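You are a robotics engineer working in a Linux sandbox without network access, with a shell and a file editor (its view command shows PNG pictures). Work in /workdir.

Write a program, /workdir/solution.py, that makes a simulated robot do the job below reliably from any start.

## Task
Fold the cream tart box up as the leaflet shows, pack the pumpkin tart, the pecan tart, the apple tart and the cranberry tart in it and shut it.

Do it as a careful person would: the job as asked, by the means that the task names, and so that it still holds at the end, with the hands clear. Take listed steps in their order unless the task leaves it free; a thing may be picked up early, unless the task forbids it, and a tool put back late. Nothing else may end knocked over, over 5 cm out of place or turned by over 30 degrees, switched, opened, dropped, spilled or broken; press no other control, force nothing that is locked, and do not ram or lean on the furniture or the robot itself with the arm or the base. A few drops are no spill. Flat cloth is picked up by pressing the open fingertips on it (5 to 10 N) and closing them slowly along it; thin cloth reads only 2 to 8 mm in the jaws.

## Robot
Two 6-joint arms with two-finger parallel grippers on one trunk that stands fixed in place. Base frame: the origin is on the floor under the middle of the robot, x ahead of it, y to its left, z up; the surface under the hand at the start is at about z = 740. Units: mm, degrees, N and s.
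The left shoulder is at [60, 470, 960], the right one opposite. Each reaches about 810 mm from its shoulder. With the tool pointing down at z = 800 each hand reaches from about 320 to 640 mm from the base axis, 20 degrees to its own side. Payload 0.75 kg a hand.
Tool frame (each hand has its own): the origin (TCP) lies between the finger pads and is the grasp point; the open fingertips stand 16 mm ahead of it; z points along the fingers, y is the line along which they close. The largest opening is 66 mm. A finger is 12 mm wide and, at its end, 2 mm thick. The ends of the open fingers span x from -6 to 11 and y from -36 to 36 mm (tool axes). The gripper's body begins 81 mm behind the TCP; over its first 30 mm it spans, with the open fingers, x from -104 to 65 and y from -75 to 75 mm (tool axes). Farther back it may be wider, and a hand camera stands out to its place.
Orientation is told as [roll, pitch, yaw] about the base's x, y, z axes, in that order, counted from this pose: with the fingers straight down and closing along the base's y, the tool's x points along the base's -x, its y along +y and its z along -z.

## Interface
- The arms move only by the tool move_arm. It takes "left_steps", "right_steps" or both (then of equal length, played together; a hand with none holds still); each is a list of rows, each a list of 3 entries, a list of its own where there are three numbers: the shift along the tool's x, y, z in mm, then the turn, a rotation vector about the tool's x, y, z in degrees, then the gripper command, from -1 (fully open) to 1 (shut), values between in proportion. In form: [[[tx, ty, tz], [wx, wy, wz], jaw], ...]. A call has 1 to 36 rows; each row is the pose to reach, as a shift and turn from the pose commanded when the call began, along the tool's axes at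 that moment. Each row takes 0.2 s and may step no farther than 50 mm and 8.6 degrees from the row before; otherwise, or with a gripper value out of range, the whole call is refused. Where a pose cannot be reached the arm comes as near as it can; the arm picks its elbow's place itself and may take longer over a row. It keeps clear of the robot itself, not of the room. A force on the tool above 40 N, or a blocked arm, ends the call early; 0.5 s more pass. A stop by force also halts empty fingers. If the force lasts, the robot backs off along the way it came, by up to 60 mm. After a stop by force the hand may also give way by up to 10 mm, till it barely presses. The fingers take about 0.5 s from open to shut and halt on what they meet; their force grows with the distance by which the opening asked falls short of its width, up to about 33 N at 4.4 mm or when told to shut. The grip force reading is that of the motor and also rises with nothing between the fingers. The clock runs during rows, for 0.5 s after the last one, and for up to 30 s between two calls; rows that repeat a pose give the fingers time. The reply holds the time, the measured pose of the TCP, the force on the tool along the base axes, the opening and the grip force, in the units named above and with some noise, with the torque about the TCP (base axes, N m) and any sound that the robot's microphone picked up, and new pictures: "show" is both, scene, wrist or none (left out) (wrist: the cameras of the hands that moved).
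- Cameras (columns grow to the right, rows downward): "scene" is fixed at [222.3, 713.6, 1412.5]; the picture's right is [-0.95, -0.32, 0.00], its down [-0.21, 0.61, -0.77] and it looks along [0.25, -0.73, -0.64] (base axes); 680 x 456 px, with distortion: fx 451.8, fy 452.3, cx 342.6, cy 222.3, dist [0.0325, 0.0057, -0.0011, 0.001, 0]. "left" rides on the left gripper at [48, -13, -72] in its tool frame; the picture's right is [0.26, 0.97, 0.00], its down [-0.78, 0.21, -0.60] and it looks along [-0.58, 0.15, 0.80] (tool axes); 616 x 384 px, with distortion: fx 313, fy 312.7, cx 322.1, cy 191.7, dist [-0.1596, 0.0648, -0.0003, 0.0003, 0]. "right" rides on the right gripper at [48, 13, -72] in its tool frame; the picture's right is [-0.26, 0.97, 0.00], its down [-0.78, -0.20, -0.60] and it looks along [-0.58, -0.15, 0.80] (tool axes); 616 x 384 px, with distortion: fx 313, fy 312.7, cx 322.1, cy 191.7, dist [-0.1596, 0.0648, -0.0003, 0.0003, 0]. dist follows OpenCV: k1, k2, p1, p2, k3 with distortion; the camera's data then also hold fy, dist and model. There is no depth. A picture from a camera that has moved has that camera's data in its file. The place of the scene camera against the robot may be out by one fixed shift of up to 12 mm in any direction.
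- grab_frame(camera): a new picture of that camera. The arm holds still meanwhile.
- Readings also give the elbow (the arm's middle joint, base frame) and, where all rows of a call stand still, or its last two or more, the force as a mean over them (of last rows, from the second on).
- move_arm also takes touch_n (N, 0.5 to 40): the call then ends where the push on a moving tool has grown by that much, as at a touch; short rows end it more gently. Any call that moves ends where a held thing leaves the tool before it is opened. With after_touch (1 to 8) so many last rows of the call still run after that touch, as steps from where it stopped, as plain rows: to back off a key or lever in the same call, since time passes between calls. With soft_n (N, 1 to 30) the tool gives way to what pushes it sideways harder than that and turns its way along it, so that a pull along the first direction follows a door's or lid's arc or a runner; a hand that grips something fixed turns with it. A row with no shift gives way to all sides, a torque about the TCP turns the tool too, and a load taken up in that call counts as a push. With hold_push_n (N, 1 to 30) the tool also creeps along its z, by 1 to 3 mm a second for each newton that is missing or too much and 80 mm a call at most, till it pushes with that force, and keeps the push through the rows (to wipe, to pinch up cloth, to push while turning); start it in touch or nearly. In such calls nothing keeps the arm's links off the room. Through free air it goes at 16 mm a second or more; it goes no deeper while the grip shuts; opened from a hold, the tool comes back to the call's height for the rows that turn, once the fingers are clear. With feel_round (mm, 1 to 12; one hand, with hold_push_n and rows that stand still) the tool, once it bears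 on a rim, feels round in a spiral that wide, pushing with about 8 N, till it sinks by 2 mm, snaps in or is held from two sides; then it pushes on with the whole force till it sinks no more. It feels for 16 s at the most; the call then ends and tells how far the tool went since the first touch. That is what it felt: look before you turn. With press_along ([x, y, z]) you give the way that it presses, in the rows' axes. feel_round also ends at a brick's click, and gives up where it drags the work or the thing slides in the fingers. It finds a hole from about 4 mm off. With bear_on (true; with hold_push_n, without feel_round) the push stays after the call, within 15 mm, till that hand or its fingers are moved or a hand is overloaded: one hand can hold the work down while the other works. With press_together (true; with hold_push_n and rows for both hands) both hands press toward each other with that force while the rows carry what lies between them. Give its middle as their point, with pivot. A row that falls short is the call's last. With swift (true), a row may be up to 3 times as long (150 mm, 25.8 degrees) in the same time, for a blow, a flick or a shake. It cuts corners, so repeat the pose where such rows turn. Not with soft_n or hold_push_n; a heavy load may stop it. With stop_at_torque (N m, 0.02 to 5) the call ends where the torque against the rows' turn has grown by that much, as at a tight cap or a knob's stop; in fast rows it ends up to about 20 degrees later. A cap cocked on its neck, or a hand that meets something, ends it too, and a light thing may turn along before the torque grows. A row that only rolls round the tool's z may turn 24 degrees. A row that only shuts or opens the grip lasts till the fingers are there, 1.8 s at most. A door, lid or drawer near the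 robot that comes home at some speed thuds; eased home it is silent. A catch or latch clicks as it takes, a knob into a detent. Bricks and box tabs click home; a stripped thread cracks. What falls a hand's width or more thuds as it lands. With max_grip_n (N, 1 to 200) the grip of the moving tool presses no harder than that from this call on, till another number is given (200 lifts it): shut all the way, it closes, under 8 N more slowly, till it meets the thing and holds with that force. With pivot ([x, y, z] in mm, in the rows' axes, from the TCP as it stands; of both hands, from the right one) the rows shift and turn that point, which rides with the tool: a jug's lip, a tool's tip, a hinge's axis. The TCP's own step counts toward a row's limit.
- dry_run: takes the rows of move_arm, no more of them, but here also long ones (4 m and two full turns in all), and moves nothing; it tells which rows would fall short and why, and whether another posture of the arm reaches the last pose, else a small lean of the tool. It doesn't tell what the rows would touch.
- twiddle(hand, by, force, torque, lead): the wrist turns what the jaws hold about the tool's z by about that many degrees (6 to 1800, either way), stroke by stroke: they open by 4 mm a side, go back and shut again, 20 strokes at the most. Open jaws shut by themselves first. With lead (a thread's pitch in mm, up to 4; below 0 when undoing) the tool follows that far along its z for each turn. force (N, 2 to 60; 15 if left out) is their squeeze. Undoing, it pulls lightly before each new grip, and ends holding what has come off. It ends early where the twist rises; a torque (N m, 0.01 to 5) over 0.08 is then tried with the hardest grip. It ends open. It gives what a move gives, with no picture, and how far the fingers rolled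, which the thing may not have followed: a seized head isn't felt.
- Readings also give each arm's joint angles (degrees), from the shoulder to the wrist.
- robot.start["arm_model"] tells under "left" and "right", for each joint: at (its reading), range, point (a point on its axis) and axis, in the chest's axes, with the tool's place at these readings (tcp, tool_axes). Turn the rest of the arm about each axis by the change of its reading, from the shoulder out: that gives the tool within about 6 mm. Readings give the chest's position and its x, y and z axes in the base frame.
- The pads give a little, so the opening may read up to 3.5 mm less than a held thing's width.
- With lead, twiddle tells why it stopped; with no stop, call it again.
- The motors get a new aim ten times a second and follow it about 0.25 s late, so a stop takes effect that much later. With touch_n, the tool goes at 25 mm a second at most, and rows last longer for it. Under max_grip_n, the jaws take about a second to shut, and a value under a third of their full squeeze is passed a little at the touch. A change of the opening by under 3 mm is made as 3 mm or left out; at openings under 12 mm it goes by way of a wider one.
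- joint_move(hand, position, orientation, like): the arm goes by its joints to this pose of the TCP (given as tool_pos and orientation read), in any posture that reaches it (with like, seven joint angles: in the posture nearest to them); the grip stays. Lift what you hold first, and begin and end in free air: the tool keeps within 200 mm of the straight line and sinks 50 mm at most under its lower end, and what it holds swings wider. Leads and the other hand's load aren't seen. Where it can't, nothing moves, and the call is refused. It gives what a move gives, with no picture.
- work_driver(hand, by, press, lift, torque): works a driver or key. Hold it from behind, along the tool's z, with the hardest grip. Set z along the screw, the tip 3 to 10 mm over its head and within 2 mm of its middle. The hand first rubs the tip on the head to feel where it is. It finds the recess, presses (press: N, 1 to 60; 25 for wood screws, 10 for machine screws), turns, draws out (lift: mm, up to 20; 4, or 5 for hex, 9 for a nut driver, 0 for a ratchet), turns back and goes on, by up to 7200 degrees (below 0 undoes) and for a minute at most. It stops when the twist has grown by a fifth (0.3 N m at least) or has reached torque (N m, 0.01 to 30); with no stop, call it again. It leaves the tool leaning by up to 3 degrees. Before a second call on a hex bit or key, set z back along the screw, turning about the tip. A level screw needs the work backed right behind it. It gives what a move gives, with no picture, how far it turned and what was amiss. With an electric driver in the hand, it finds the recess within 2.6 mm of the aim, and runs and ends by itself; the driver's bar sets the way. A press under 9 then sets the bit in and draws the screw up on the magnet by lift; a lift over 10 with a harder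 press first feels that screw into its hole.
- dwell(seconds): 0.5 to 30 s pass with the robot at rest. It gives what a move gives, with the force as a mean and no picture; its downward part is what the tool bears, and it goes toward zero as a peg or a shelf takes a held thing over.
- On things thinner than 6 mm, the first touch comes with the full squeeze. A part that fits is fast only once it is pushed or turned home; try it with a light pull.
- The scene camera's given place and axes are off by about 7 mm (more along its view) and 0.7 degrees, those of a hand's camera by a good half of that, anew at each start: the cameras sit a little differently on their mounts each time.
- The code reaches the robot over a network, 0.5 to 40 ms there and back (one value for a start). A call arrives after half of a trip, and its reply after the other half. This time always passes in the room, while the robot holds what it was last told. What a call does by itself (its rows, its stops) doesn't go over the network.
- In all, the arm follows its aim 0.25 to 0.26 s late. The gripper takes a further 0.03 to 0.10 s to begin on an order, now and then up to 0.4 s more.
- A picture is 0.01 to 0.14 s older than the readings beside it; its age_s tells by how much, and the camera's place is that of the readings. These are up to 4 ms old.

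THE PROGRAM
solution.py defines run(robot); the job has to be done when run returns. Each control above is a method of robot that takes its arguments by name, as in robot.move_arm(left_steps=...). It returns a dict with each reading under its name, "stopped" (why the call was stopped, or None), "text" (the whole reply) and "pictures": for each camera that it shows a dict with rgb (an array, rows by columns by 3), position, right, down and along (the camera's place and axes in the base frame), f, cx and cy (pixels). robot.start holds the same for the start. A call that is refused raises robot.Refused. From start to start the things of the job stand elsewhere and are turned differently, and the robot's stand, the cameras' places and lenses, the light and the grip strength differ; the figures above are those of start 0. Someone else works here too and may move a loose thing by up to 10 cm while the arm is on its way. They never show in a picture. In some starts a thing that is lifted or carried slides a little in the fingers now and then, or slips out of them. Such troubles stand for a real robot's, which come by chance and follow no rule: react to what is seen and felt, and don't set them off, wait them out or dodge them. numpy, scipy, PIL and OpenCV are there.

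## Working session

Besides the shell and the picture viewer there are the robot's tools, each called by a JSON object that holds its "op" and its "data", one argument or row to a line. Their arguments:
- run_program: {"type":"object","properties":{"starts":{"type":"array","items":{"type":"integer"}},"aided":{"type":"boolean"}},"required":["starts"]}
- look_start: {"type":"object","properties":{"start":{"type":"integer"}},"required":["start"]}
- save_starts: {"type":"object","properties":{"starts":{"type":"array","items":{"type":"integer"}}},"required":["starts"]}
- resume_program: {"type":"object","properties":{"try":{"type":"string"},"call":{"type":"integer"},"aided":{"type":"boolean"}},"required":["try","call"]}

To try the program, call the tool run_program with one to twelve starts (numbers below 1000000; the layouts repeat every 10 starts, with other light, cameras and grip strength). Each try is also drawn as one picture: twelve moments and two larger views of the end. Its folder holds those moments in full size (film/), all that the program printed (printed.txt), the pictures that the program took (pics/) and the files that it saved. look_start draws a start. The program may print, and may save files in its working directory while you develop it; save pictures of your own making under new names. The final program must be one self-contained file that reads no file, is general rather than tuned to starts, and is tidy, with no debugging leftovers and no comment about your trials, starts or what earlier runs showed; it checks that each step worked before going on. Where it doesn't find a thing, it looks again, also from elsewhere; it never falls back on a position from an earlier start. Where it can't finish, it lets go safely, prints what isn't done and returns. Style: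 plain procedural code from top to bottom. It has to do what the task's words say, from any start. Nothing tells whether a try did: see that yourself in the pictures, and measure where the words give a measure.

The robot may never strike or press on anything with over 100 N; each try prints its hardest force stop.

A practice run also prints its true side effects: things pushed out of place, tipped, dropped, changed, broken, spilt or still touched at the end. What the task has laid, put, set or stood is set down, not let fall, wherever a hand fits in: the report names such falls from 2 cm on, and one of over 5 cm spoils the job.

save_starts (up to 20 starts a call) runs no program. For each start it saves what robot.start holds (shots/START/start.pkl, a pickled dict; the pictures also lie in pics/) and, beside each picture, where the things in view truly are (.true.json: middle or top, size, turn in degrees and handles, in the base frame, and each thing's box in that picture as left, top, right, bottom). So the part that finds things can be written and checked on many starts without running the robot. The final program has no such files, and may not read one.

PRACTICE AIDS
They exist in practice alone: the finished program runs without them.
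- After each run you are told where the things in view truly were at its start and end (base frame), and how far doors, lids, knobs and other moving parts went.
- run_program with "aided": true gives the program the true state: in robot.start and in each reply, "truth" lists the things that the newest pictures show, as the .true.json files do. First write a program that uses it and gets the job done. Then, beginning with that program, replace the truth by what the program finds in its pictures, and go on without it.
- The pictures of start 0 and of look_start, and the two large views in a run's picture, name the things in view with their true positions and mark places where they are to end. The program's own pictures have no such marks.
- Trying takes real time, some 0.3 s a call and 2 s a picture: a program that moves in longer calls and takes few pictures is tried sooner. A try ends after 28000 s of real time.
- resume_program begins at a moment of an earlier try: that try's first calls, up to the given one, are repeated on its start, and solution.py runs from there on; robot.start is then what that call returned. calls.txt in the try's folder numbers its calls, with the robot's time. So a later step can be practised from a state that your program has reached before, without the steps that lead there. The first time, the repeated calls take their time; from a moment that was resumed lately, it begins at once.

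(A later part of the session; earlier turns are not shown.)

```bash
cd /workdir && cat src/a_arm.py src/b_box.py
```

```text
"""Fold the tart box, pack the four tarts in it and shut it.

The arms are first calibrated on the flat blank. After that a model of the box (its place and
its hinge angles) is fitted to the hand cameras' pictures around every step. The steps are laid
out in the box's own frame and given to whichever hand reaches them; the other one holds the box.
Units: mm, degrees, N.
"""
import functools
import itertools
import re
from types import SimpleNamespace

import cv2
import numpy as np
from scipy.optimize import least_squares
from scipy.spatial.transform import Rotation

TABLE = 740.0
X, Y, Z = np.eye(3)
NO_FORCE = np.zeros(3)
HANDS = ('left', 'right')
OTHER = {'left': 'right', 'right': 'left'}
MIRROR = {'left': -1, 'right': 1}

job = SimpleNamespace()     # the robot, its last reply and what is known of the things
arm = {}                    # each arm's calibration and what it was last told


class Trouble(Exception):
    """A step did not go as planned."""


# ---------------------------------------------------------------- geometry

def unit(v):
    return np.asarray(v, float) / np.linalg.norm(v, axis=-1, keepdims=True)


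def turn(axis, degrees):
    """Rotation matrix, or a stack of them, about a unit axis."""
    x, y, z = axis
    K = np.array([[0, -z, y], [z, 0, -x], [-y, x, 0]])
    a = np.radians(np.asarray(degrees, float))[..., None, None]
    return np.eye(3) + np.sin(a) * K + (1 - np.cos(a)) * (K @ K)


def spin(vector):
    return Rotation.from_rotvec(vector, degrees=True).as_matrix()


def spin_of(R):
    return Rotation.from_matrix(R).as_rotvec(degrees=True)


def tool_axes(z, y):
    """Axes of a tool that points along z and closes as nearly along y as it can."""
    z = unit(z)
    y = unit(y - z * np.dot(y, z))
    return np.column_stack([np.cross(y, z), y, z])


def block(R, t, low, high):
    """A solid block as axes, middle and half sizes."""
    low, high = np.array(low, float), np.array(high, float)
    return R, t + R @ ((low + high) / 2), (high - low) / 2


def distance(points, blocks):
    """Distance of each point from the nearest block, negative inside."""
    nearest = np.full(points.shape[:-1], 1e3)
    for R, middle, half in blocks:
        d = np.abs((points - middle) @ R) - half
        outside = np.sqrt((np.maximum(d, 0) ** 2).sum(-1))
        nearest = np.minimum(nearest, outside + np.minimum(d.max(-1), 0))
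    return nearest


# ---------------------------------------------------------------- the arms

DOWN = np.diag([-1.0, 1.0, -1.0])
SHOULDER = {'left': np.array([60, 470, 960.0]), 'right': np.array([60, -470, 960.0])}
UPPER_ARM, FOREARM, HAND = np.array([60, 0, 300.0]), 300.0, 199.8
JOINT_LOW = np.array([-175, -104, 2, -175, -105, -175.0])
JOINT_HIGH = np.array([175, 70, 178, 175, 126, 175.0])
PLATFORM = block(np.eye(3), np.zeros(3), (-300, -900, 795), (190, 900, 832))
OPEN = 66.0


def chain(hand, q):
    """Joint axes, elbow, wrist and tool axes at these joint angles."""
    q, s = np.moveaxis(np.asarray(q, float), -1, 0), MIRROR[hand]
    A = turn(Z, s * q[0]) @ turn(Y, q[1])
    B = A @ turn(Y, q[2])
    C = B @ turn(Z, s * q[3])
    R = C @ turn(Y, q[4]) @ turn(Z, s * q[5])
    elbow = SHOULDER[hand] + A @ UPPER_ARM
    axes = (s * Z, A[..., 1], A[..., 1], s * B[..., 2], C[..., 1], s * R[..., 2])
    return axes, elbow, elbow + B[..., 2] * FOREARM, R


def forward(hand, q):
    _, _, wrist, R = chain(hand, q)
    return wrist + R[..., 2] * HAND, R


def tool_pose(hand, q):
    p, R = forward(hand, q)
    return p + arm[hand].shift, R


def inverse(hand, p, R):
    """Joint angles for tool poses in both wrist postures (first axis), and the room left to the limits."""
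    s, upper = MIRROR[hand], np.linalg.norm(UPPER_ARM)
    bend = np.degrees(np.arctan2(UPPER_ARM[0], UPPER_ARM[2]))
    w = p - arm[hand].shift - R[..., 2] * HAND - SHOULDER[hand]
    reach = np.linalg.norm(w, axis=-1)
    e = np.arccos(np.clip((reach ** 2 - upper ** 2 - FOREARM ** 2) / (2 * upper * FOREARM), -1, 1))
    q1 = s * np.degrees(np.arctan2(w[..., 1], w[..., 0]))
    q2 = np.degrees(np.arctan2(np.hypot(w[..., 0], w[..., 1]), w[..., 2])
                    - np.arctan2(FOREARM * np.sin(e), upper + FOREARM * np.cos(e))) - bend
    q3 = np.degrees(e) + bend
    M = turn(Y, -q2 - q3) @ turn(Z, -s * q1) @ R
    q4 = s * np.degrees(np.arctan2(M[..., 1, 2], M[..., 0, 2]))
    q5 = np.degrees(np.arccos(np.clip(M[..., 2, 2], -1, 1)))
    q6 = s * np.degrees(np.arctan2(M[..., 2, 1], -M[..., 2, 0]))
    q = np.array([np.stack([q1, q2, q3, q4, q5, q6], -1),
                  np.stack([q1, q2, q3, q4 % 360 - 180, -q5, q6 % 360 - 180], -1)])
    read = q - arm[hand].offset
    limits = np.minimum(read - JOINT_LOW, JOINT_HIGH - read).min(-1)
    return q, np.minimum(np.minimum(603 - reach, 1.5 * (q5 - 12)), 3 * (limits - 1))


def nearest_joints(hand, p, R, near):
    q, room = inverse(hand, p, R)
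    k = np.abs(q - near).sum(-1).argmin()
    return q[k], room[k]


def read_joints(hand):
    """The motors' angles; the tool's reading has more digits than theirs, so it is used to refine them."""
    rough = np.delete(np.asarray(job.reply[hand + '_joint angles'], float), 2)
    R = Rotation.from_euler('xyz', job.reply[hand + '_orientation'], degrees=True).as_matrix() @ DOWN
    fine, _ = nearest_joints(hand, job.reply[hand + '_tool_pos'] + arm[hand].shift, R, rough)
    return fine if np.abs(fine - rough).max() < 1 else rough


def joints(hand):
    return read_joints(hand) + arm[hand].offset


def measured(hand):
    return tool_pose(hand, joints(hand))


def joint_torque(hand, q, loads):
    """Torques (N m) from forces given as (point, force, number of joints that bear it)."""
    axes, elbow, wrist, _ = chain(hand, q)
    pivots = (SHOULDER[hand], SHOULDER[hand], elbow, wrist, wrist, wrist)
    return sum(np.einsum('ij,ij->i', axes, np.cross(point - np.array(pivots), force)) * (np.arange(6) < n)
               for point, force, n in loads) / 1000


def weight_torque(hand, q):
    _, elbow, wrist, R = chain(hand, q)
    return joint_torque(hand, q, [(0.35 * SHOULDER[hand] + 0.65 * elbow, -7.85 * Z, 2),
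                                  ((elbow + wrist) / 2, -7.36 * Z, 3), (wrist + R @ [-8, 0, 80], -7.85 * Z, 6)])


def push_torque(hand, q, force):
    p, R = forward(hand, q)
    return joint_torque(hand, q, [(p + 16 * R[:, 2], force, 6)])


COMPLIANCE = np.array([0.65, 0.125, 0.14, 0.4, 0.3, 0.5])
SAG, SAG_AT_REST = np.array([0, 0.137, 0.11, 1.0, 0.4, 0]), np.array([0, 0.18, 0, 0, 0, 0])
DRAG, DRAG_BY_LOAD = np.array([0.12, 0.17, 0, 0.15, 0.25, 0.2]), np.array([0, 0.092, 0.13, 0, 0, 0])


def motor_pose(hand, q, slide, force=NO_FORCE):
    """The pose to ask for so that the soft joints come to q, sliding this way and pushing so hard."""
    weight, push = weight_torque(hand, q), push_torque(hand, q, force)
    friction = DRAG + DRAG_BY_LOAD * np.abs(weight - push)
    lead = COMPLIANCE * push - SAG * weight - SAG_AT_REST + friction * slide
    return forward(hand, q - arm[hand].offset + lead)


def take_up(hand):
    """Go on from where the arm really is."""
    a = arm[hand]
    a.q, a.slide, a.force = joints(hand), np.zeros(6), NO_FORCE
    a.p, a.R = measured(hand)
    a.sent = motor_pose(hand, a.q, a.slide)


def keep(reply):
    job.reply = reply
    job.clicks += sum(line.count('click') for line in reply['text'].lower().split('\n') if 'heard' in line)
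    return reply


def wait(seconds):
    keep(job.robot.dwell(seconds=seconds))


def opening(hand):
    return job.reply[hand + '_opening']


def move(hand, way, step=25.0, degrees=6.0, rest=0, newtons=4.0, gliding=False, **options):
    """Move through waypoints (place, axes, opening, force); what is left out or None stays as it is."""
    a, rows = arm[hand], []
    last = (a.p, a.R, a.width, a.force)
    for point in way:
        point = [old if new is None else np.asarray(new, float) for new, old in zip((*point, None, None, None), last)]
        twist = spin_of(last[1].T @ point[1])
        count = max(1, int(np.ceil(max(np.linalg.norm(point[0] - last[0]) / step, np.linalg.norm(twist) / degrees,
                                       np.linalg.norm(point[3] - last[3]) / newtons) - 1e-6)))
        for t in np.arange(1, count + 1) / count:
            p, _, width, force = (old + t * (new - old) for new, old in zip(point, last))
            rows.append((p, last[1] @ spin(twist * t), float(width), force))
        last = point
    rows += rows[-1:] * rest
    states, q, slide = [], a.q, a.slide
    wound = q + COMPLIANCE * push_torque(hand, q, a.force)
    for p, R, width, force in rows:
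        before, (q, room) = q, nearest_joints(hand, p, R, q)
        if (room < -3 and abs(q[4]) > 12) or np.abs(q - before).max() > 60:
            raise Trouble(f'the {hand} arm does not reach')
        push = push_torque(hand, q, force)
        slide = np.clip(slide + (q + COMPLIANCE * push - wound) / 0.12, -1, 1)
        slide = np.where((np.abs(push) > 1.5) & (force[2] < -10) & (not gliding), np.sign(push), slide)
        wound = q + COMPLIANCE * push
        states.append(dict(p=p, R=R, width=width, force=force, q=q, slide=slide, sent=motor_pose(hand, q, slide, force)))
    play(hand, states, **options)


def play(hand, states, **options):
    """Send the motors through these states, with rows in between where a step would be too long."""
    a = arm[hand]
    while states:
        (p0, R0), rows = a.sent, []
        while len(rows) < min(36, len(states)):
            (p, R), state = states[len(rows) - 1]['sent'] if rows else a.sent, states[len(rows)]
            by, twist = state['sent'][0] - p, spin_of(R.T @ state['sent'][1])
            if np.linalg.norm(by) > 45 or np.linalg.norm(twist) > 8:
                states.insert(len(rows), {**state, 'sent': (p + by / 2, R @ spin(twist / 2))})
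            else:
                rows.append([((p + by - p0) @ R0).tolist(), spin_of(R0.T @ state['sent'][1]).tolist(),
                             float(np.clip(1 - 2 * state['width'] / OPEN, -1, 1))])
        reply, done = keep(job.robot.move_arm(**{hand + '_steps': rows}, **options)), len(rows)
        vars(a).update(states[done - 1])
        if reply['stopped'] or 'out of reach' in reply['text']:
            held = dict(vars(arm[OTHER[hand]]))
            for each in HANDS if reply['stopped'] else [hand]:
                take_up(each)
            if 'held thing left' not in (reply['stopped'] or ''):
                raise Trouble(f'the {hand} arm was stopped: {reply["stopped"]}')
            if held['force'].any():
                play(OTHER[hand], [held])
            done = int(re.search(r'row (\d+)', reply['stopped']).group(1))
        states = states[done:]


def grip(hand, width, rest=0, **options):
    move(hand, [(None, None, width)], rest=rest, **options)


def shift(hand, by, **options):
    move(hand, [(arm[hand].p + by,)], **options)


def swing(hand, q):
    """Go to these joint angles by one joint move."""
    a = arm[hand]
    slide = np.sign(q - joints(hand))
    p, R = motor_pose(hand, q, slide)
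    reply = keep(job.robot.joint_move(
        hand=hand, position=p.tolist(), like=np.insert(q - a.offset, 2, 0).tolist(),
        orientation=Rotation.from_matrix(R @ DOWN).as_euler('xyz', degrees=True).tolist()))
    if reply['stopped'] or np.abs(joints(hand) - q).max() > 6:
        for each in HANDS if reply['stopped'] else [hand]:
            take_up(each)
        raise Trouble(f'the {hand} arm did not get there: {reply["stopped"]}')
    a.sent, a.q, a.slide, a.force = (p, R), q, slide, NO_FORCE
    a.p, a.R = tool_pose(hand, q)


# ---------------------------------------------------------------- the hand's shape and free air

HAND_BLOCKS = (((-20, -76, -97), (20, 76, -71)), ((-32, -36, -200), (32, 36, -95)),
               ((-112, -22, -135), (-20, 22, -88)), ((20, -35, -100), (65, 35, -68)))
HAND_BALLS = np.array([(0, y, -84, 24) for y in (-58, -29, 0, 29, 58)] + [(0, 0, z, 43) for z in (-118, -158, -198)]
                      + [(-48, 0, -112, 32), (-88, 0, -112, 32), (44, -14, -84, 27), (44, 14, -84, 27)], float)
FINGER_BALLS = np.array([(2, 2, 9, 8), (2, 5, -6, 12), (1, 8, -26, 17), (0, 10, -52, 19)], float)


def crust(low, high):
    grid = [np.linspace(a, b, int(np.ceil((b - a) / 22)) + 1) for a, b in zip(low, high)]
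    points = np.stack(np.meshgrid(*grid), -1).reshape(-1, 3)
    return points[((points == low) | (points == high)).sum(1) >= 2]


HAND_POINTS = np.vstack([crust(*b) for b in HAND_BLOCKS])


def finger_points(width, side=0):
    """Points on the edges of one finger (side 1 or -1) or of both (0)."""
    if not side:
        return np.vstack([finger_points(width, 1), finger_points(width, -1)])
    depth = np.array([0, 1, 2, 3, 4, 5.5, 7, 8.5, 10, 12, 14, 16, 18, 20, 23, 25, 28, 31, 34, 37, 40, 45, 50, 60, 72, 85])
    taper = np.minimum(depth, 45)
    return np.vstack([np.column_stack([x, side * (width / 2 + y), 16 - depth])
                      for x in (-3 - 0.31 * taper, 8 + 0.22 * taper) for y in (0 * taper, 2 + 0.38 * taper)])


def fingertip(width, side):
    return np.array([2.5, side * width / 2, 16])


def hand_balls(p, R, width):
    """Middles and radii of balls that fill the hand."""
    finger = FINGER_BALLS + [0, width / 2, 0, 0]
    balls = np.vstack([HAND_BALLS, finger, finger * [1, -1, 1, 1]])
    return p[..., None, :] + balls[:, :3] @ np.swapaxes(R, -1, -2), balls[:, 3]


def arm_balls(hand, q, width):
    _, elbow, wrist, R = chain(hand, q)
    middles, radii = hand_balls(wrist + R[..., 2] * HAND, R, width)
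    forearm = np.stack([wrist + t * (elbow - wrist) for t in (0.2, 0.4, 0.6, 0.8, 1)], -2)
    return np.concatenate([middles, forearm], -2) + arm[hand].shift, np.r_[radii, [42] * 5]


def ball_gap(balls, others):
    """Least gap between each set of balls and one other set."""
    (a, ra), (b, rb) = balls, others
    squared = (a ** 2).sum(-1)[..., None] + (b ** 2).sum(-1) - 2 * a @ b.T
    return (np.sqrt(np.maximum(squared, 0)) - ra[:, None] - rb).min((-1, -2))


def air(hand, q, other=True):
    """Gap between the arm at these joint angles and everything else."""
    middles, radii = balls = arm_balls(hand, q, arm[hand].width)
    gap = (np.minimum(distance(middles, job.room + box_blocks()), middles[..., 2] - TABLE) - radii).min(-1)
    if other:
        gap = np.minimum(gap, ball_gap(balls, arm_balls(OTHER[hand], joints(OTHER[hand]), arm[OTHER[hand]].width)))
    return gap


def between(q0, q1, count=21):
    return np.linspace(q0, q1, count, axis=-2)


def route(hand, goal):
    """Joint angles to go through so that the arm gets to the goal through free air, or None."""
    start = joints(hand)
    need = min(30, air(hand, start) - 2, air(hand, goal) - 2)
    if air(hand, goal) < 5:
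        return None
    if air(hand, between(start, goal)).min() >= need:
        return [goal]
    random = np.random.default_rng(0)
    for spread in (0.5, 1, 2):
        noise = random.normal(size=(150, 6)) * [15, 12, 15, 30, 25, 30] * spread - [0, 8, 0, 0, 0, 0]
        for first, second in ((0.5, 0.5), (0, 1)):
            stops = [np.clip(start + t * (goal - start) + noise, JOINT_LOW + 8, JOINT_HIGH - 8) for t in (first, second)]
            legs = [between(a, b, 13) for a, b in zip([start] + stops, stops + [goal])]
            fine = air(hand, np.concatenate(legs, -2)).min(-1) >= need
            fine &= np.all([(np.abs(q[:, 4]) > 15) & (q[:, 2] > 25) for q in stops], 0)
            if fine.any():
                k = np.where(fine, np.abs(noise).sum(1), np.inf).argmin()
                return [q[k] for q in stops[:1 + (first != second)]] + [goal]
    return None


def parked(hand):
    s = -MIRROR[hand]
    return inverse(hand, np.array([330, s * 340, 1020.0]), tool_axes([0.3, -0.2 * s, -1], [0.5 * s, 1, 0]))[0][0]


def travel(hand, goal):
    """Go to these joint angles through free air; the other arm gives way unless it holds the box."""
    other = OTHER[hand]
    stops = route(hand, goal)
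    if job.holder != other and (stops is None or len(stops) > 2):
        for q in route(other, parked(other)) or []:
            fly(other, q)
        stops = route(hand, goal)
    if stops is None:
        raise Trouble(f'no free way for the {hand} arm')
    for q in stops:
        fly(hand, q)


def fly(hand, q):
    """A joint move, in two parts where the tool would swing wide or low."""
    path = between(joints(hand), q)
    p = forward(hand, path)[0]
    if np.linalg.norm(p - np.linspace(p[0], p[-1], len(p)), axis=1).max() > 150 or p[:, 2].min() < p[[0, -1], 2].min() - 35:
        middle = path[7:14]
        fly(hand, middle[np.abs(middle[:, 4]).clip(0, 30).argmax()])
        fly(hand, q)
    else:
        swing(hand, q)


# ---------------------------------------------------------------- the box

SIDES = ('left side', 'right side')
FRONT = ('front wall', 'wall top', 'inner wall')
LID = ('back wall', 'lid', 'lid flap')
WINGS = ('left lid wing', 'right lid wing')
FRONT_EARS = ('left front ear', 'right front ear')
BACK_EARS = ('left back ear', 'right back ear')
CARD = 1.5                  # half the card's thickness


def cut_blank():
    """The panels of the flat blank: x runs across it, y toward the lid, from the middle of the floor."""
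    panels = {}

    def add(name, parent, hinge, outward, outline):
        outline = np.array([(x, y, 0.0) for x, y in outline])
        if np.cross(outline, np.roll(outline, -1, 0))[:, 2].sum() < 0:
            outline = outline[::-1]
        panels[name] = SimpleNamespace(parent=parent, hinge=np.array([*hinge, 0.0]), outline=outline,
                                       outward=np.array([*outward, 0.0]), axis=np.cross([*outward, 0.0], Z))

    def both(half):
        return half + [(-x, y) for x, y in half[::-1]]

    add('floor', None, (0, 0), (0, 1), both([(81.5, -81.5), (81.5, 81.5)]))
    add('front wall', 'floor', (0, -81.5), (0, -1), both([(82.7, -81.5), (82.7, -132.5)]))
    add('wall top', 'front wall', (0, -132.5), (0, -1), both([(78.5, -132.5), (78.5, -138.7)]))
    add('inner wall', 'wall top', (0, -138.7), (0, -1), both([(78.5, -138.7), (75.6, -187.2)]))
    add('back wall', 'floor', (0, 81.5), (0, 1), both([(81.4, 81.5), (81.4, 134)]))
    add('lid', 'back wall', (0, 134), (0, 1), both([(77.7, 134), (77.7, 286)]))
    add('lid flap', 'lid', (0, 286), (0, 1), both([(72.5, 286), (60.5, 328.9)]))
    side = ((81.5, -78), (132.2, -78), (132.2, 78), (81.5, 78))
    ear = ((84.5, 78), (130.3, 78), (130.3, 117.1), (120.3, 137.2), (84.5, 137.2))
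    wing = ((77.7, 139.5), (85.8, 141.6), (94.9, 147.6), (106.3, 161.2), (119.8, 186.2), (119.9, 262.7), (77.7, 279.4))
    for s, name in ((-1, 'left'), (1, 'right')):
        add(f'{name} side', 'floor', (s * 81.5, 0), (s, 0), [(s * x, y) for x, y in side])
        for t, end in ((-1, 'front'), (1, 'back')):
            add(f'{name} {end} ear', f'{name} side', (s * 107, t * 78), (0, t), [(s * x, t * y) for x, y in ear])
        add(f'{name} lid wing', 'lid', (s * 77.7, 215), (s, 0), [(s * x, y) for x, y in wing])
    return panels


PANELS = cut_blank()


def folded(angles):
    """For each panel, the turn and shift that take it from the flat blank to its place in the box's frame."""
    places = {'floor': (np.eye(3), CARD * Z)}
    for name, panel in list(PANELS.items())[1:]:
        R, t = places[panel.parent]
        Q = turn(panel.axis, angles[name])
        places[name] = (R @ Q, t + R @ (panel.hinge - Q @ panel.hinge))
    return places


def panel_blocks(angles, without=()):
    return [block(R, t, PANELS[name].outline.min(0) - CARD * Z, PANELS[name].outline.max(0) + CARD * Z)
            for name, (R, t) in folded(angles).items() if name not in without]


def frame(pose):
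    """Axes and origin of a frame that stands on the table at (x, y, yaw)."""
    pose = np.asarray(pose, float)
    return turn(Z, pose[..., 2]), pose * [1, 1, 0] + TABLE * Z


def box_blocks():
    if job.pose is None:
        return []
    Q, t = frame(job.pose)
    return [(Q @ R, t + Q @ middle, half) for R, middle, half in panel_blocks(job.angles)]
```

```bash
cd /workdir && cat src/d_find.py
```

```text
# ---------------------------------------------------------------- finding things on the table

CELL = 6.0
GRID = np.stack(np.meshgrid(np.arange(0, 1000, CELL), np.arange(-700, 800, CELL), indexing='ij'), -1)
BOARD_TOP = 12.0
WOOD = np.array([108, 76, 58.0])


def at_height(points, height):
    return np.concatenate([points, np.full(points.shape[:-1] + (1,), TABLE + height)], -1)


def colours(view):
    """The picture's colours as logarithms over the colour that the table has in it."""
    if not hasattr(view, 'colours'):
        camera, points = camera_pose(view, state()), at_height(GRID[45:125:2, 40:200:2].reshape(-1, 2), 0)
        logs = np.log(cv2.GaussianBlur(view.rgb, (0, 0), 0.8) + 5)
        seen = pick_pixels(logs, project(view, camera, points))[in_sight(view, camera, points)]
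        table = np.log(WOOD)
        for reach in (0.5, 0.35, 0.25, 0.25):
            away = seen - table
            near = (np.abs(away[:, 1]) < reach) & (np.ptp(away, axis=1) < reach / 2)
            table = np.median(seen[near], 0) if near.sum() > 20 else table
        view.colours = (logs - table).astype(np.float32)
    return view.colours


def not_robot(c):
    return (c[..., 0] > -0.3) | (c[..., 2] - c[..., 0] < 0.3)


def like_card(c):
    return np.clip((c[..., 2] - 0.55) / 0.2, -1, 1) * not_robot(c)


def like_board(c):
    tests = (c[..., 1] - 0.35, 2 * (c[..., 1] - c[..., 2] - 0.03), 2 * (c[..., 0] - c[..., 1] + 0.22))
    return np.clip(np.min(tests, 0) / 0.08, -1, 1) * not_robot(c)


def like_table(c):
    wood = (np.abs(c[..., 1] + 0.1) < 0.5) & (np.abs(c[..., 0] - c[..., 1]) < 0.09) & (np.abs(c[..., 2] - c[..., 1]) < 0.12)
    return np.where(wood, 1.0, -1.0) * not_robot(c)


def plan_view(views, likeness, height, behind=()):
    """What the views show at this height above the table: for each cell, from -1 (unlike) to 1 (like)."""
    points, total, count = at_height(GRID, height), 0, 0
    for view in views:
        camera = camera_pose(view, state())
        value = pick_pixels(likeness(colours(view)), project(view, camera, points)) * in_sight(view, camera, points, behind)
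        total, count = total + value, count + np.abs(value)
    return (total / (count + 0.5)).astype(np.float32)


def search(views, likeness, points, weights, yaws, near=None, keep_off=()):
    """Places (x, y, yaw) where weighted points of a thing suit the views best, with their scores."""
    level = np.round(points[:, 2] / 20).astype(int)
    layers = {k: plan_view(views, likeness, points[level == k, 2].mean()) for k in set(level)}
    scores = np.zeros((len(yaws),) + GRID.shape[:2], np.float32)
    for score, yaw in zip(scores, yaws):
        cells = np.round((points @ turn(Z, yaw).T)[:, :2] / CELL).astype(int)
        for k, layer in layers.items():
            corner = np.minimum(cells[level == k].min(0), 0)
            kernel = np.zeros(np.maximum(cells[level == k].max(0), 0) - corner + 1, np.float32)
            np.add.at(kernel, tuple((cells[level == k] - corner).T), weights[level == k] / np.abs(weights).sum())
            score += cv2.filter2D(layer, -1, kernel, anchor=(int(-corner[1]), int(-corner[0])), borderType=cv2.BORDER_CONSTANT)
    if near is not None:
        scores[:, np.linalg.norm(GRID - near[:2], axis=-1) > 180] = -1
    scores[:, distance(at_height(GRID, 0), keep_off) < 0] = -1
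    found = []
    for _ in range(3):
        k, i, j = np.unravel_index(scores.argmax(), scores.shape)
        found.append((np.r_[GRID[i, j], yaws[k]], scores[k, i, j]))
        scores[max(k - 3, 0):k + 4, max(i - 4, 0):i + 5, max(j - 4, 0):j + 5] = -1
    return found


def lattice(xs, ys, zs=(0,)):
    return np.stack(np.meshgrid(xs, ys, zs), -1).reshape(-1, 3).astype(float)


def card_points(angles, spacing):
    """Points all over the card, in the box's frame."""
    flat, points = lattice(np.arange(-126, 127, spacing), np.arange(-183, 328, spacing)), []
    for (R, t), panel in zip(folded(angles).values(), PANELS.values()):
        inward = np.cross(Z, np.roll(panel.outline, -1, 0) - panel.outline)
        points.append(t + flat[(flat @ inward.T >= (panel.outline * inward).sum(1)).all(1)] @ R.T)
    return np.vstack(points)


def search_box(views, yaws, near=None):
    card, ground = card_points(job.angles, 9), lattice(np.arange(-210, 211, 6), np.arange(-260, 400, 6))
    away = (np.linalg.norm(ground[:, None, :2] - card[:, :2], axis=-1) - 0.4 * card[:, 2]).min(1)
    ring = ground[(away > 10) & (away < 28)]
    weights = np.r_[np.full(len(card), 1 / len(card)), np.full(len(ring), -1 / len(ring))]
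    return search(views, like_card, np.vstack([card, ring]), weights, yaws, near)


def search_leaflet(views):
    """The leaflet is a sheet that leans back from the middle of its lower edge."""
    def sheet(xs, ups):
        return lattice(xs, ups) @ turn(X, 63).T

    paper = sheet(np.arange(-200, 201, 10), (8, 45, 90, 135, 180, 225))
    around = np.vstack([lattice(np.arange(-230, 231, 10), (-10, -18)), sheet((-245, -235, -225, 225, 235, 245), np.arange(0, 140, 15))])
    weights = np.r_[np.full(len(paper), 1 / len(paper)), np.full(len(around), -1 / len(around))]
    blank = [(R, middle, half + [0, 0, 5]) for R, middle, half in box_blocks()]
    return search(views, like_card, np.vstack([paper, around]), weights, np.arange(-150, 1, 5), keep_off=blank)[0]


def search_board(views, near=None):
    points = lattice(np.arange(-105, 106, 5), np.arange(-120, 121, 5), (BOARD_TOP,))
    outside = (np.abs(points[:, :2]) - [85, 100]).max(1)
    weights = 1.0 * ((outside < -2) & (outside > -18)) - 0.8 * (outside > 4)
    return search(views, like_board, points, weights, np.arange(-90, 90, 3), near)[0]


def search_table_edge(views, covered):
    """The table's near edge as the direction across it and its distance from the base."""
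    wood = plan_view(views, like_table, 0, covered)
    near = np.linalg.norm(GRID - [300, 50], axis=-1) < 480
    best = (-np.inf, None, None)
    for angle in np.arange(-70, 71):
        inward = turn(Z, angle)[:, 0]
        bins = np.clip(GRID[near] @ inward[:2] / CELL, 0, 199).astype(int)
        score = np.correlate(np.bincount(bins, wood[near], 200), np.r_[-np.ones(8), np.ones(8)], 'valid')[15:70]
        best = max(best, (score.max(), inward, (score.argmax() + 23) * CELL), key=lambda found: found[0])
    return best[1:]


# ---------------------------------------------------------------- looking

VIEW_AXES = np.array([turn(turn(Z, heading)[:, 0], lean) @ turn(Z, roll) @ DOWN for roll in range(0, 360, 30)
                      for lean in (0, 15, 30) for heading in range(0, 360 if lean else 1, 45)])


def viewpoints(hand, target, distances):
    """Joint angles, in free air, from which the hand's camera has the target in the open part of its picture."""
    view = job.first_views[hand]
    offsets = [view.place + d * unit(view.axes @ [0, -0.2, 1]) for d in distances]
    p = np.concatenate([target - VIEW_AXES @ offset for offset in offsets])
    q, room = inverse(hand, p, np.tile(VIEW_AXES, (len(offsets), 1, 1)))
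    q = q[0][(room[0] > 12) & (p[:, 2] > TABLE + 100)]
    return q[air(hand, q, other=False) > 45]


def imagine(hand, q):
    """The view that the hand would have at these joint angles, with the other arm parked."""
    view = SimpleNamespace(**vars(job.first_views[hand]))
    view.read, view.slip = q - arm[hand].offset, np.zeros(6)
    view.balls = arm_balls(OTHER[hand], parked(OTHER[hand]), OPEN)
    return view


def information(view, x):
    edges = outline_in(view, x)
    rates = np.einsum('ni,nij->nj', edges.way, pixel_rates(view, x, edges))
    H = (rates.T * np.where(edges.crisp, 0.3, 0.03)) @ rates
    return H[:-6, :-6] - H[:-6, -6:] @ np.linalg.solve(H[-6:, -6:] + np.diag(1 / SLIP ** 2), H[-6:, :-6])


def telling_views(hands, targets, distances, spread, count):
    """One viewpoint after another, each the one that adds most to what the earlier ones tell."""
    x, choices, random = state(), [], np.random.default_rng(job.looks)
    job.looks += 1
    for hand in hands:
        qs = np.vstack([viewpoints(hand, target, distances) for target in targets])
        choices += [(hand, q, information(imagine(hand, q), x) * np.outer(spread, spread)) for q in random.permutation(qs)[:count]]
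    known = np.eye(len(x))
    while choices:
        gains = [np.linalg.slogdet(known + H)[1] - np.abs(q - joints(hand)).max() / 150 for hand, q, H in choices]
        hand, q, H = choices.pop(int(np.argmax(gains)))
        try:
            view = photo_from(hand, q)
        except (Trouble, job.robot.Refused):
            continue
        known += H
        yield view


def park(hand):
    if np.abs(joints(hand) - parked(hand)).max() > 8:
        travel(hand, parked(hand))


def photo_from(hand, q):
    park(OTHER[hand])
    travel(hand, q)
    return still_photo(hand)


def still_photo(hand):
    grip(hand, OPEN) if arm[hand].width < OPEN else None
    wait(0.5)
    return photo(hand)


def on_table(point):
    Q, t = frame(job.pose)
    return t + Q @ point


def share(views, x, without=()):
    """Number of edge points that the views bear out, and their share of those expected."""
    found, expected = sum(agreement(view, x, without).sum(1) for view in views)
    return found, found / (expected + 1)


def line_up(view, x, spans):
    """Turn and shift the camera of one view until it agrees with the flat blank; says whether it does."""
    view.slip, tries = np.zeros(6), []
    for guess in slide_outline(view, x, [-3, -2, -1], spans, (0.7, 0.7, 2)):
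        view.slip = np.r_[0, 0, 0, guess]
        refine([view], x, x, 0 * x, (12, 8, 5, 3), slip=[12, 12, 12, 5, 5, 5])
        tries.append((merit([view], x), view.slip))
        view.slip = np.zeros(6)
    view.slip = max(tries, key=lambda t: t[0])[1]
    found, part = share([view], x)
    return found > 40 and part > 0.6


def calibrate(blank_spread=(25, 25, 4)):
    """Fit both arms' errors and the blank's place to pictures of the flat blank."""
    prior, spread = state(), np.zeros(len(state()))
    spread[POSE] = blank_spread
    for hand in HANDS:
        prior[FIXES[hand]], spread[FIXES[hand]] = 0, [1, 0.5, 0.5, 2, 2, 3, 7, 2, 2, 3, 3, 4, 0.3, 0.3, 0.3]
    x, views = state(), []
    for hand in HANDS:
        wanted, misses = np.zeros(len(x)), 0
        wanted[FIXES[hand]] = spread[FIXES[hand]]
        for view in telling_views([hand], [on_table([0, y, 0]) for y in (-30, 80)], (240, 320), wanted, 120):
            if line_up(view, x, (9, 9, 8)):
                views.append(view)
                x, _ = refine(views, x, prior, spread, (4, 4))
                adopt(x)
            else:
                misses += 1
            if misses > 3 or sum(v.camera == hand for v in views) == 9:
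                break
        if sum(v.camera == hand for v in views) < 9:
            return None
    x, _ = refine(views, x, prior, spread, (3, 3))
    if min(share([view], x)[1] for view in views) < 0.5 or max(np.abs(view.slip / SLIP).max() for view in views) > 6:
        return None
    adopt(x)
    for hand in HANDS:
        arm[hand].offset, arm[hand].shift, arm[hand].mount = np.split(x[FIXES[hand]], [6, 9])
        arm[hand].q = joints(hand)
        arm[hand].p, arm[hand].R = measured(hand)
    return views


def overview():
    views = []
    for hand in HANDS:
        for y in (-30, 260):
            qs = viewpoints(hand, np.array([460, -MIRROR[hand] * y, TABLE]), (430,))
            qs = qs[forward(hand, qs)[0][:, 0] < 400]
            views.append(photo_from(hand, qs[np.abs(qs - parked(hand)).sum(1).argmin()]))
    park(hand)
    return views + [photo('scene')]


def leaflet_blocks(pose):
    Q, t = frame(pose)
    return [block(Q @ turn(X, 63), t, (-215, 0, -10), (215, 300, 4)), block(Q, t, (-215, 0, 0), (215, 195, 20))]


def board_block(pose):
    return block(*frame(pose), (-87, -102, 0), (87, 102, 36))


def survey(views):
    """Find the blank, the leaflet, the board and the table's edge, and calibrate the arms."""
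    for _ in range(4):
        views = views + overview()
        job.pose = search_box(views, np.arange(-180, 180, 4))[0][0]
        job.room = [PLATFORM] + leaflet_blocks(search_leaflet(views)[0])
        close = calibrate()
        if close:
            break
        views = []
    else:
        raise Trouble('the flat blank was not found')
    views = close + views
    leaflet, job.board = leaflet_blocks(search_leaflet(views)[0]), search_board(views)[0]
    job.fixed = [PLATFORM] + leaflet
    job.room = job.fixed + [board_block(job.board)]
    job.edge = search_table_edge(views, [(R, middle, half + 5) for R, middle, half in job.room[1:] + box_blocks()])


def box_spread(ranges, moved):
    spread = np.zeros(len(state()))
    spread[POSE] = moved, moved, moved / 2
    spread[ANGLES] = [np.ptp(ranges[name]) / 3 if name in ranges else 2.5 * (job.angles[name] != 0 and name not in job.locked)
                      for name in HINGES]
    return spread


def place_box(views, prior, ranges, wide):
    """Fit the box's place by the panels whose hinges are known."""
    spread, starts = box_spread({}, 15), [prior]
    if wide:
        for pose, _ in search_box(views, prior[2] + np.arange(-44, 45, 4), prior):
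            starts.append(np.r_[pose, prior[3:]])
    best = (-np.inf, prior)
    for start in starts:
        for view in views:
            view.slip = np.zeros(6)
        view = max(views, key=lambda v: outline_in(v, start, ranges).crisp.sum())
        guesses = slide_outline(view, start, [0, 1, 2], (20, 20, 9), (2, 2, 1.5), ranges)
        for guess in [np.zeros(3)] + guesses:
            x = np.r_[start[POSE] + guess, start[3:]]
            x, _ = refine(views, x, x, spread, (6, 4, 3), ranges)
            best = max(best, (merit(views, x, ranges), x), key=lambda found: found[0])
    return best[1]


def fit_box(views, ranges, wide=False):
    """The state that suits the views, with the hinges named in ranges sought between their limits."""
    prior, spread = state(), box_spread(ranges, 15)
    beam, todo = [place_box(views, prior, ranges, wide)], [name for name in HINGES if name in ranges]
    prior[POSE] = beam[0][POSE]
    for view in views:
        view.slip = np.zeros(6)
    while todo:
        name, tries = todo.pop(0), []
        count, within = (4, np.inf) if name == 'front wall' else (2, 8)      # the front wall shows few edges of its own
        k, values = ANGLES.start + HINGES.index(name), np.arange(ranges[name][0], ranges[name][1] + 1, 3.0)
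        if name == 'wall top':
            continue
        for x in beam:
            trial = np.tile(x, (len(values), 1))
            trial[:, k] = values
            if name == 'inner wall':
                trial[:, k - 1] = np.clip(values * 0.5 + 0.5 * (prior[k - 1] - prior[k]), -10, 90)
                trial[:, k] -= trial[:, k - 1]
            score = np.array([merit(views, t, todo, 3) for t in trial])
            for _ in range(count):
                i = score.argmax()
                t, _ = refine(views, trial[i], prior, spread, (4, 3), todo)
                tries.append((merit(views, t, todo) - ((t[k] - prior[k]) / spread[k]) ** 2 / 2, t))
                score[max(i - 2, 0):i + 3] = -np.inf
        tries.sort(key=lambda found: -found[0])
        beam = [t for m, t in tries[:count] if m == tries[0][0] or (m > tries[0][0] - within and np.abs(t - tries[0][1]).max() > 4)]
    return refine(views, beam[0], prior, spread, (3, 2))


def look(ranges=None, wide=False):
    """Look at the box from as many sides as it takes to know its place and the hinges named in ranges."""
    ranges, views = ranges or {}, []
    moving = [name for name in HINGES if set(lineage(name)) & set(ranges)] or ['floor']
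    places = folded(job.angles)
    middle = np.mean([places[name][1] + places[name][0] @ PANELS[name].outline.mean(0) for name in moving], 0)
    targets = [on_table(middle * t) for t in (0.3, 0.8)]
    for view in telling_views(HANDS, targets, (330,) if wide else (250, 310), box_spread(ranges, 5), 30):
        views.append(view)
        if len(views) < 2:
            continue
        x, unsure = fit_box(views, ranges, wide)
        found, expected = sum(agreement(v, x) for v in views)
        shown = all(found[k] >= 0.45 * expected[k] - 2 for k in range(len(PANELS)))
        if found.sum() > 80 and found.sum() > 0.65 * expected.sum() and (shown or len(views) > 3) and unsure[:2].max() < 1:
            adopt(x)
            return views
        wide = wide or found.sum() < 0.5 * expected.sum()
        if len(views) == 5:
            break
    raise Trouble('the box is not where or as it should be')


def glance(hand, earlier=()):
    """Check from where the hand hovers that the box is still there, and correct its place a little."""
    views, prior = [*earlier, still_photo(hand)], state()
    x, _ = refine(views, prior, prior, box_spread({}, 2), (7, 4, 3))
    found, expected = agreement(views[-1], x).sum(1)
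    if found < 0.4 * expected - 8 or np.abs(x - prior)[POSE].max() > 8:
        raise Trouble('the box is not where it was')
    if share(views, x)[0] > 25:
        job.pose = x[POSE]
    return views
```

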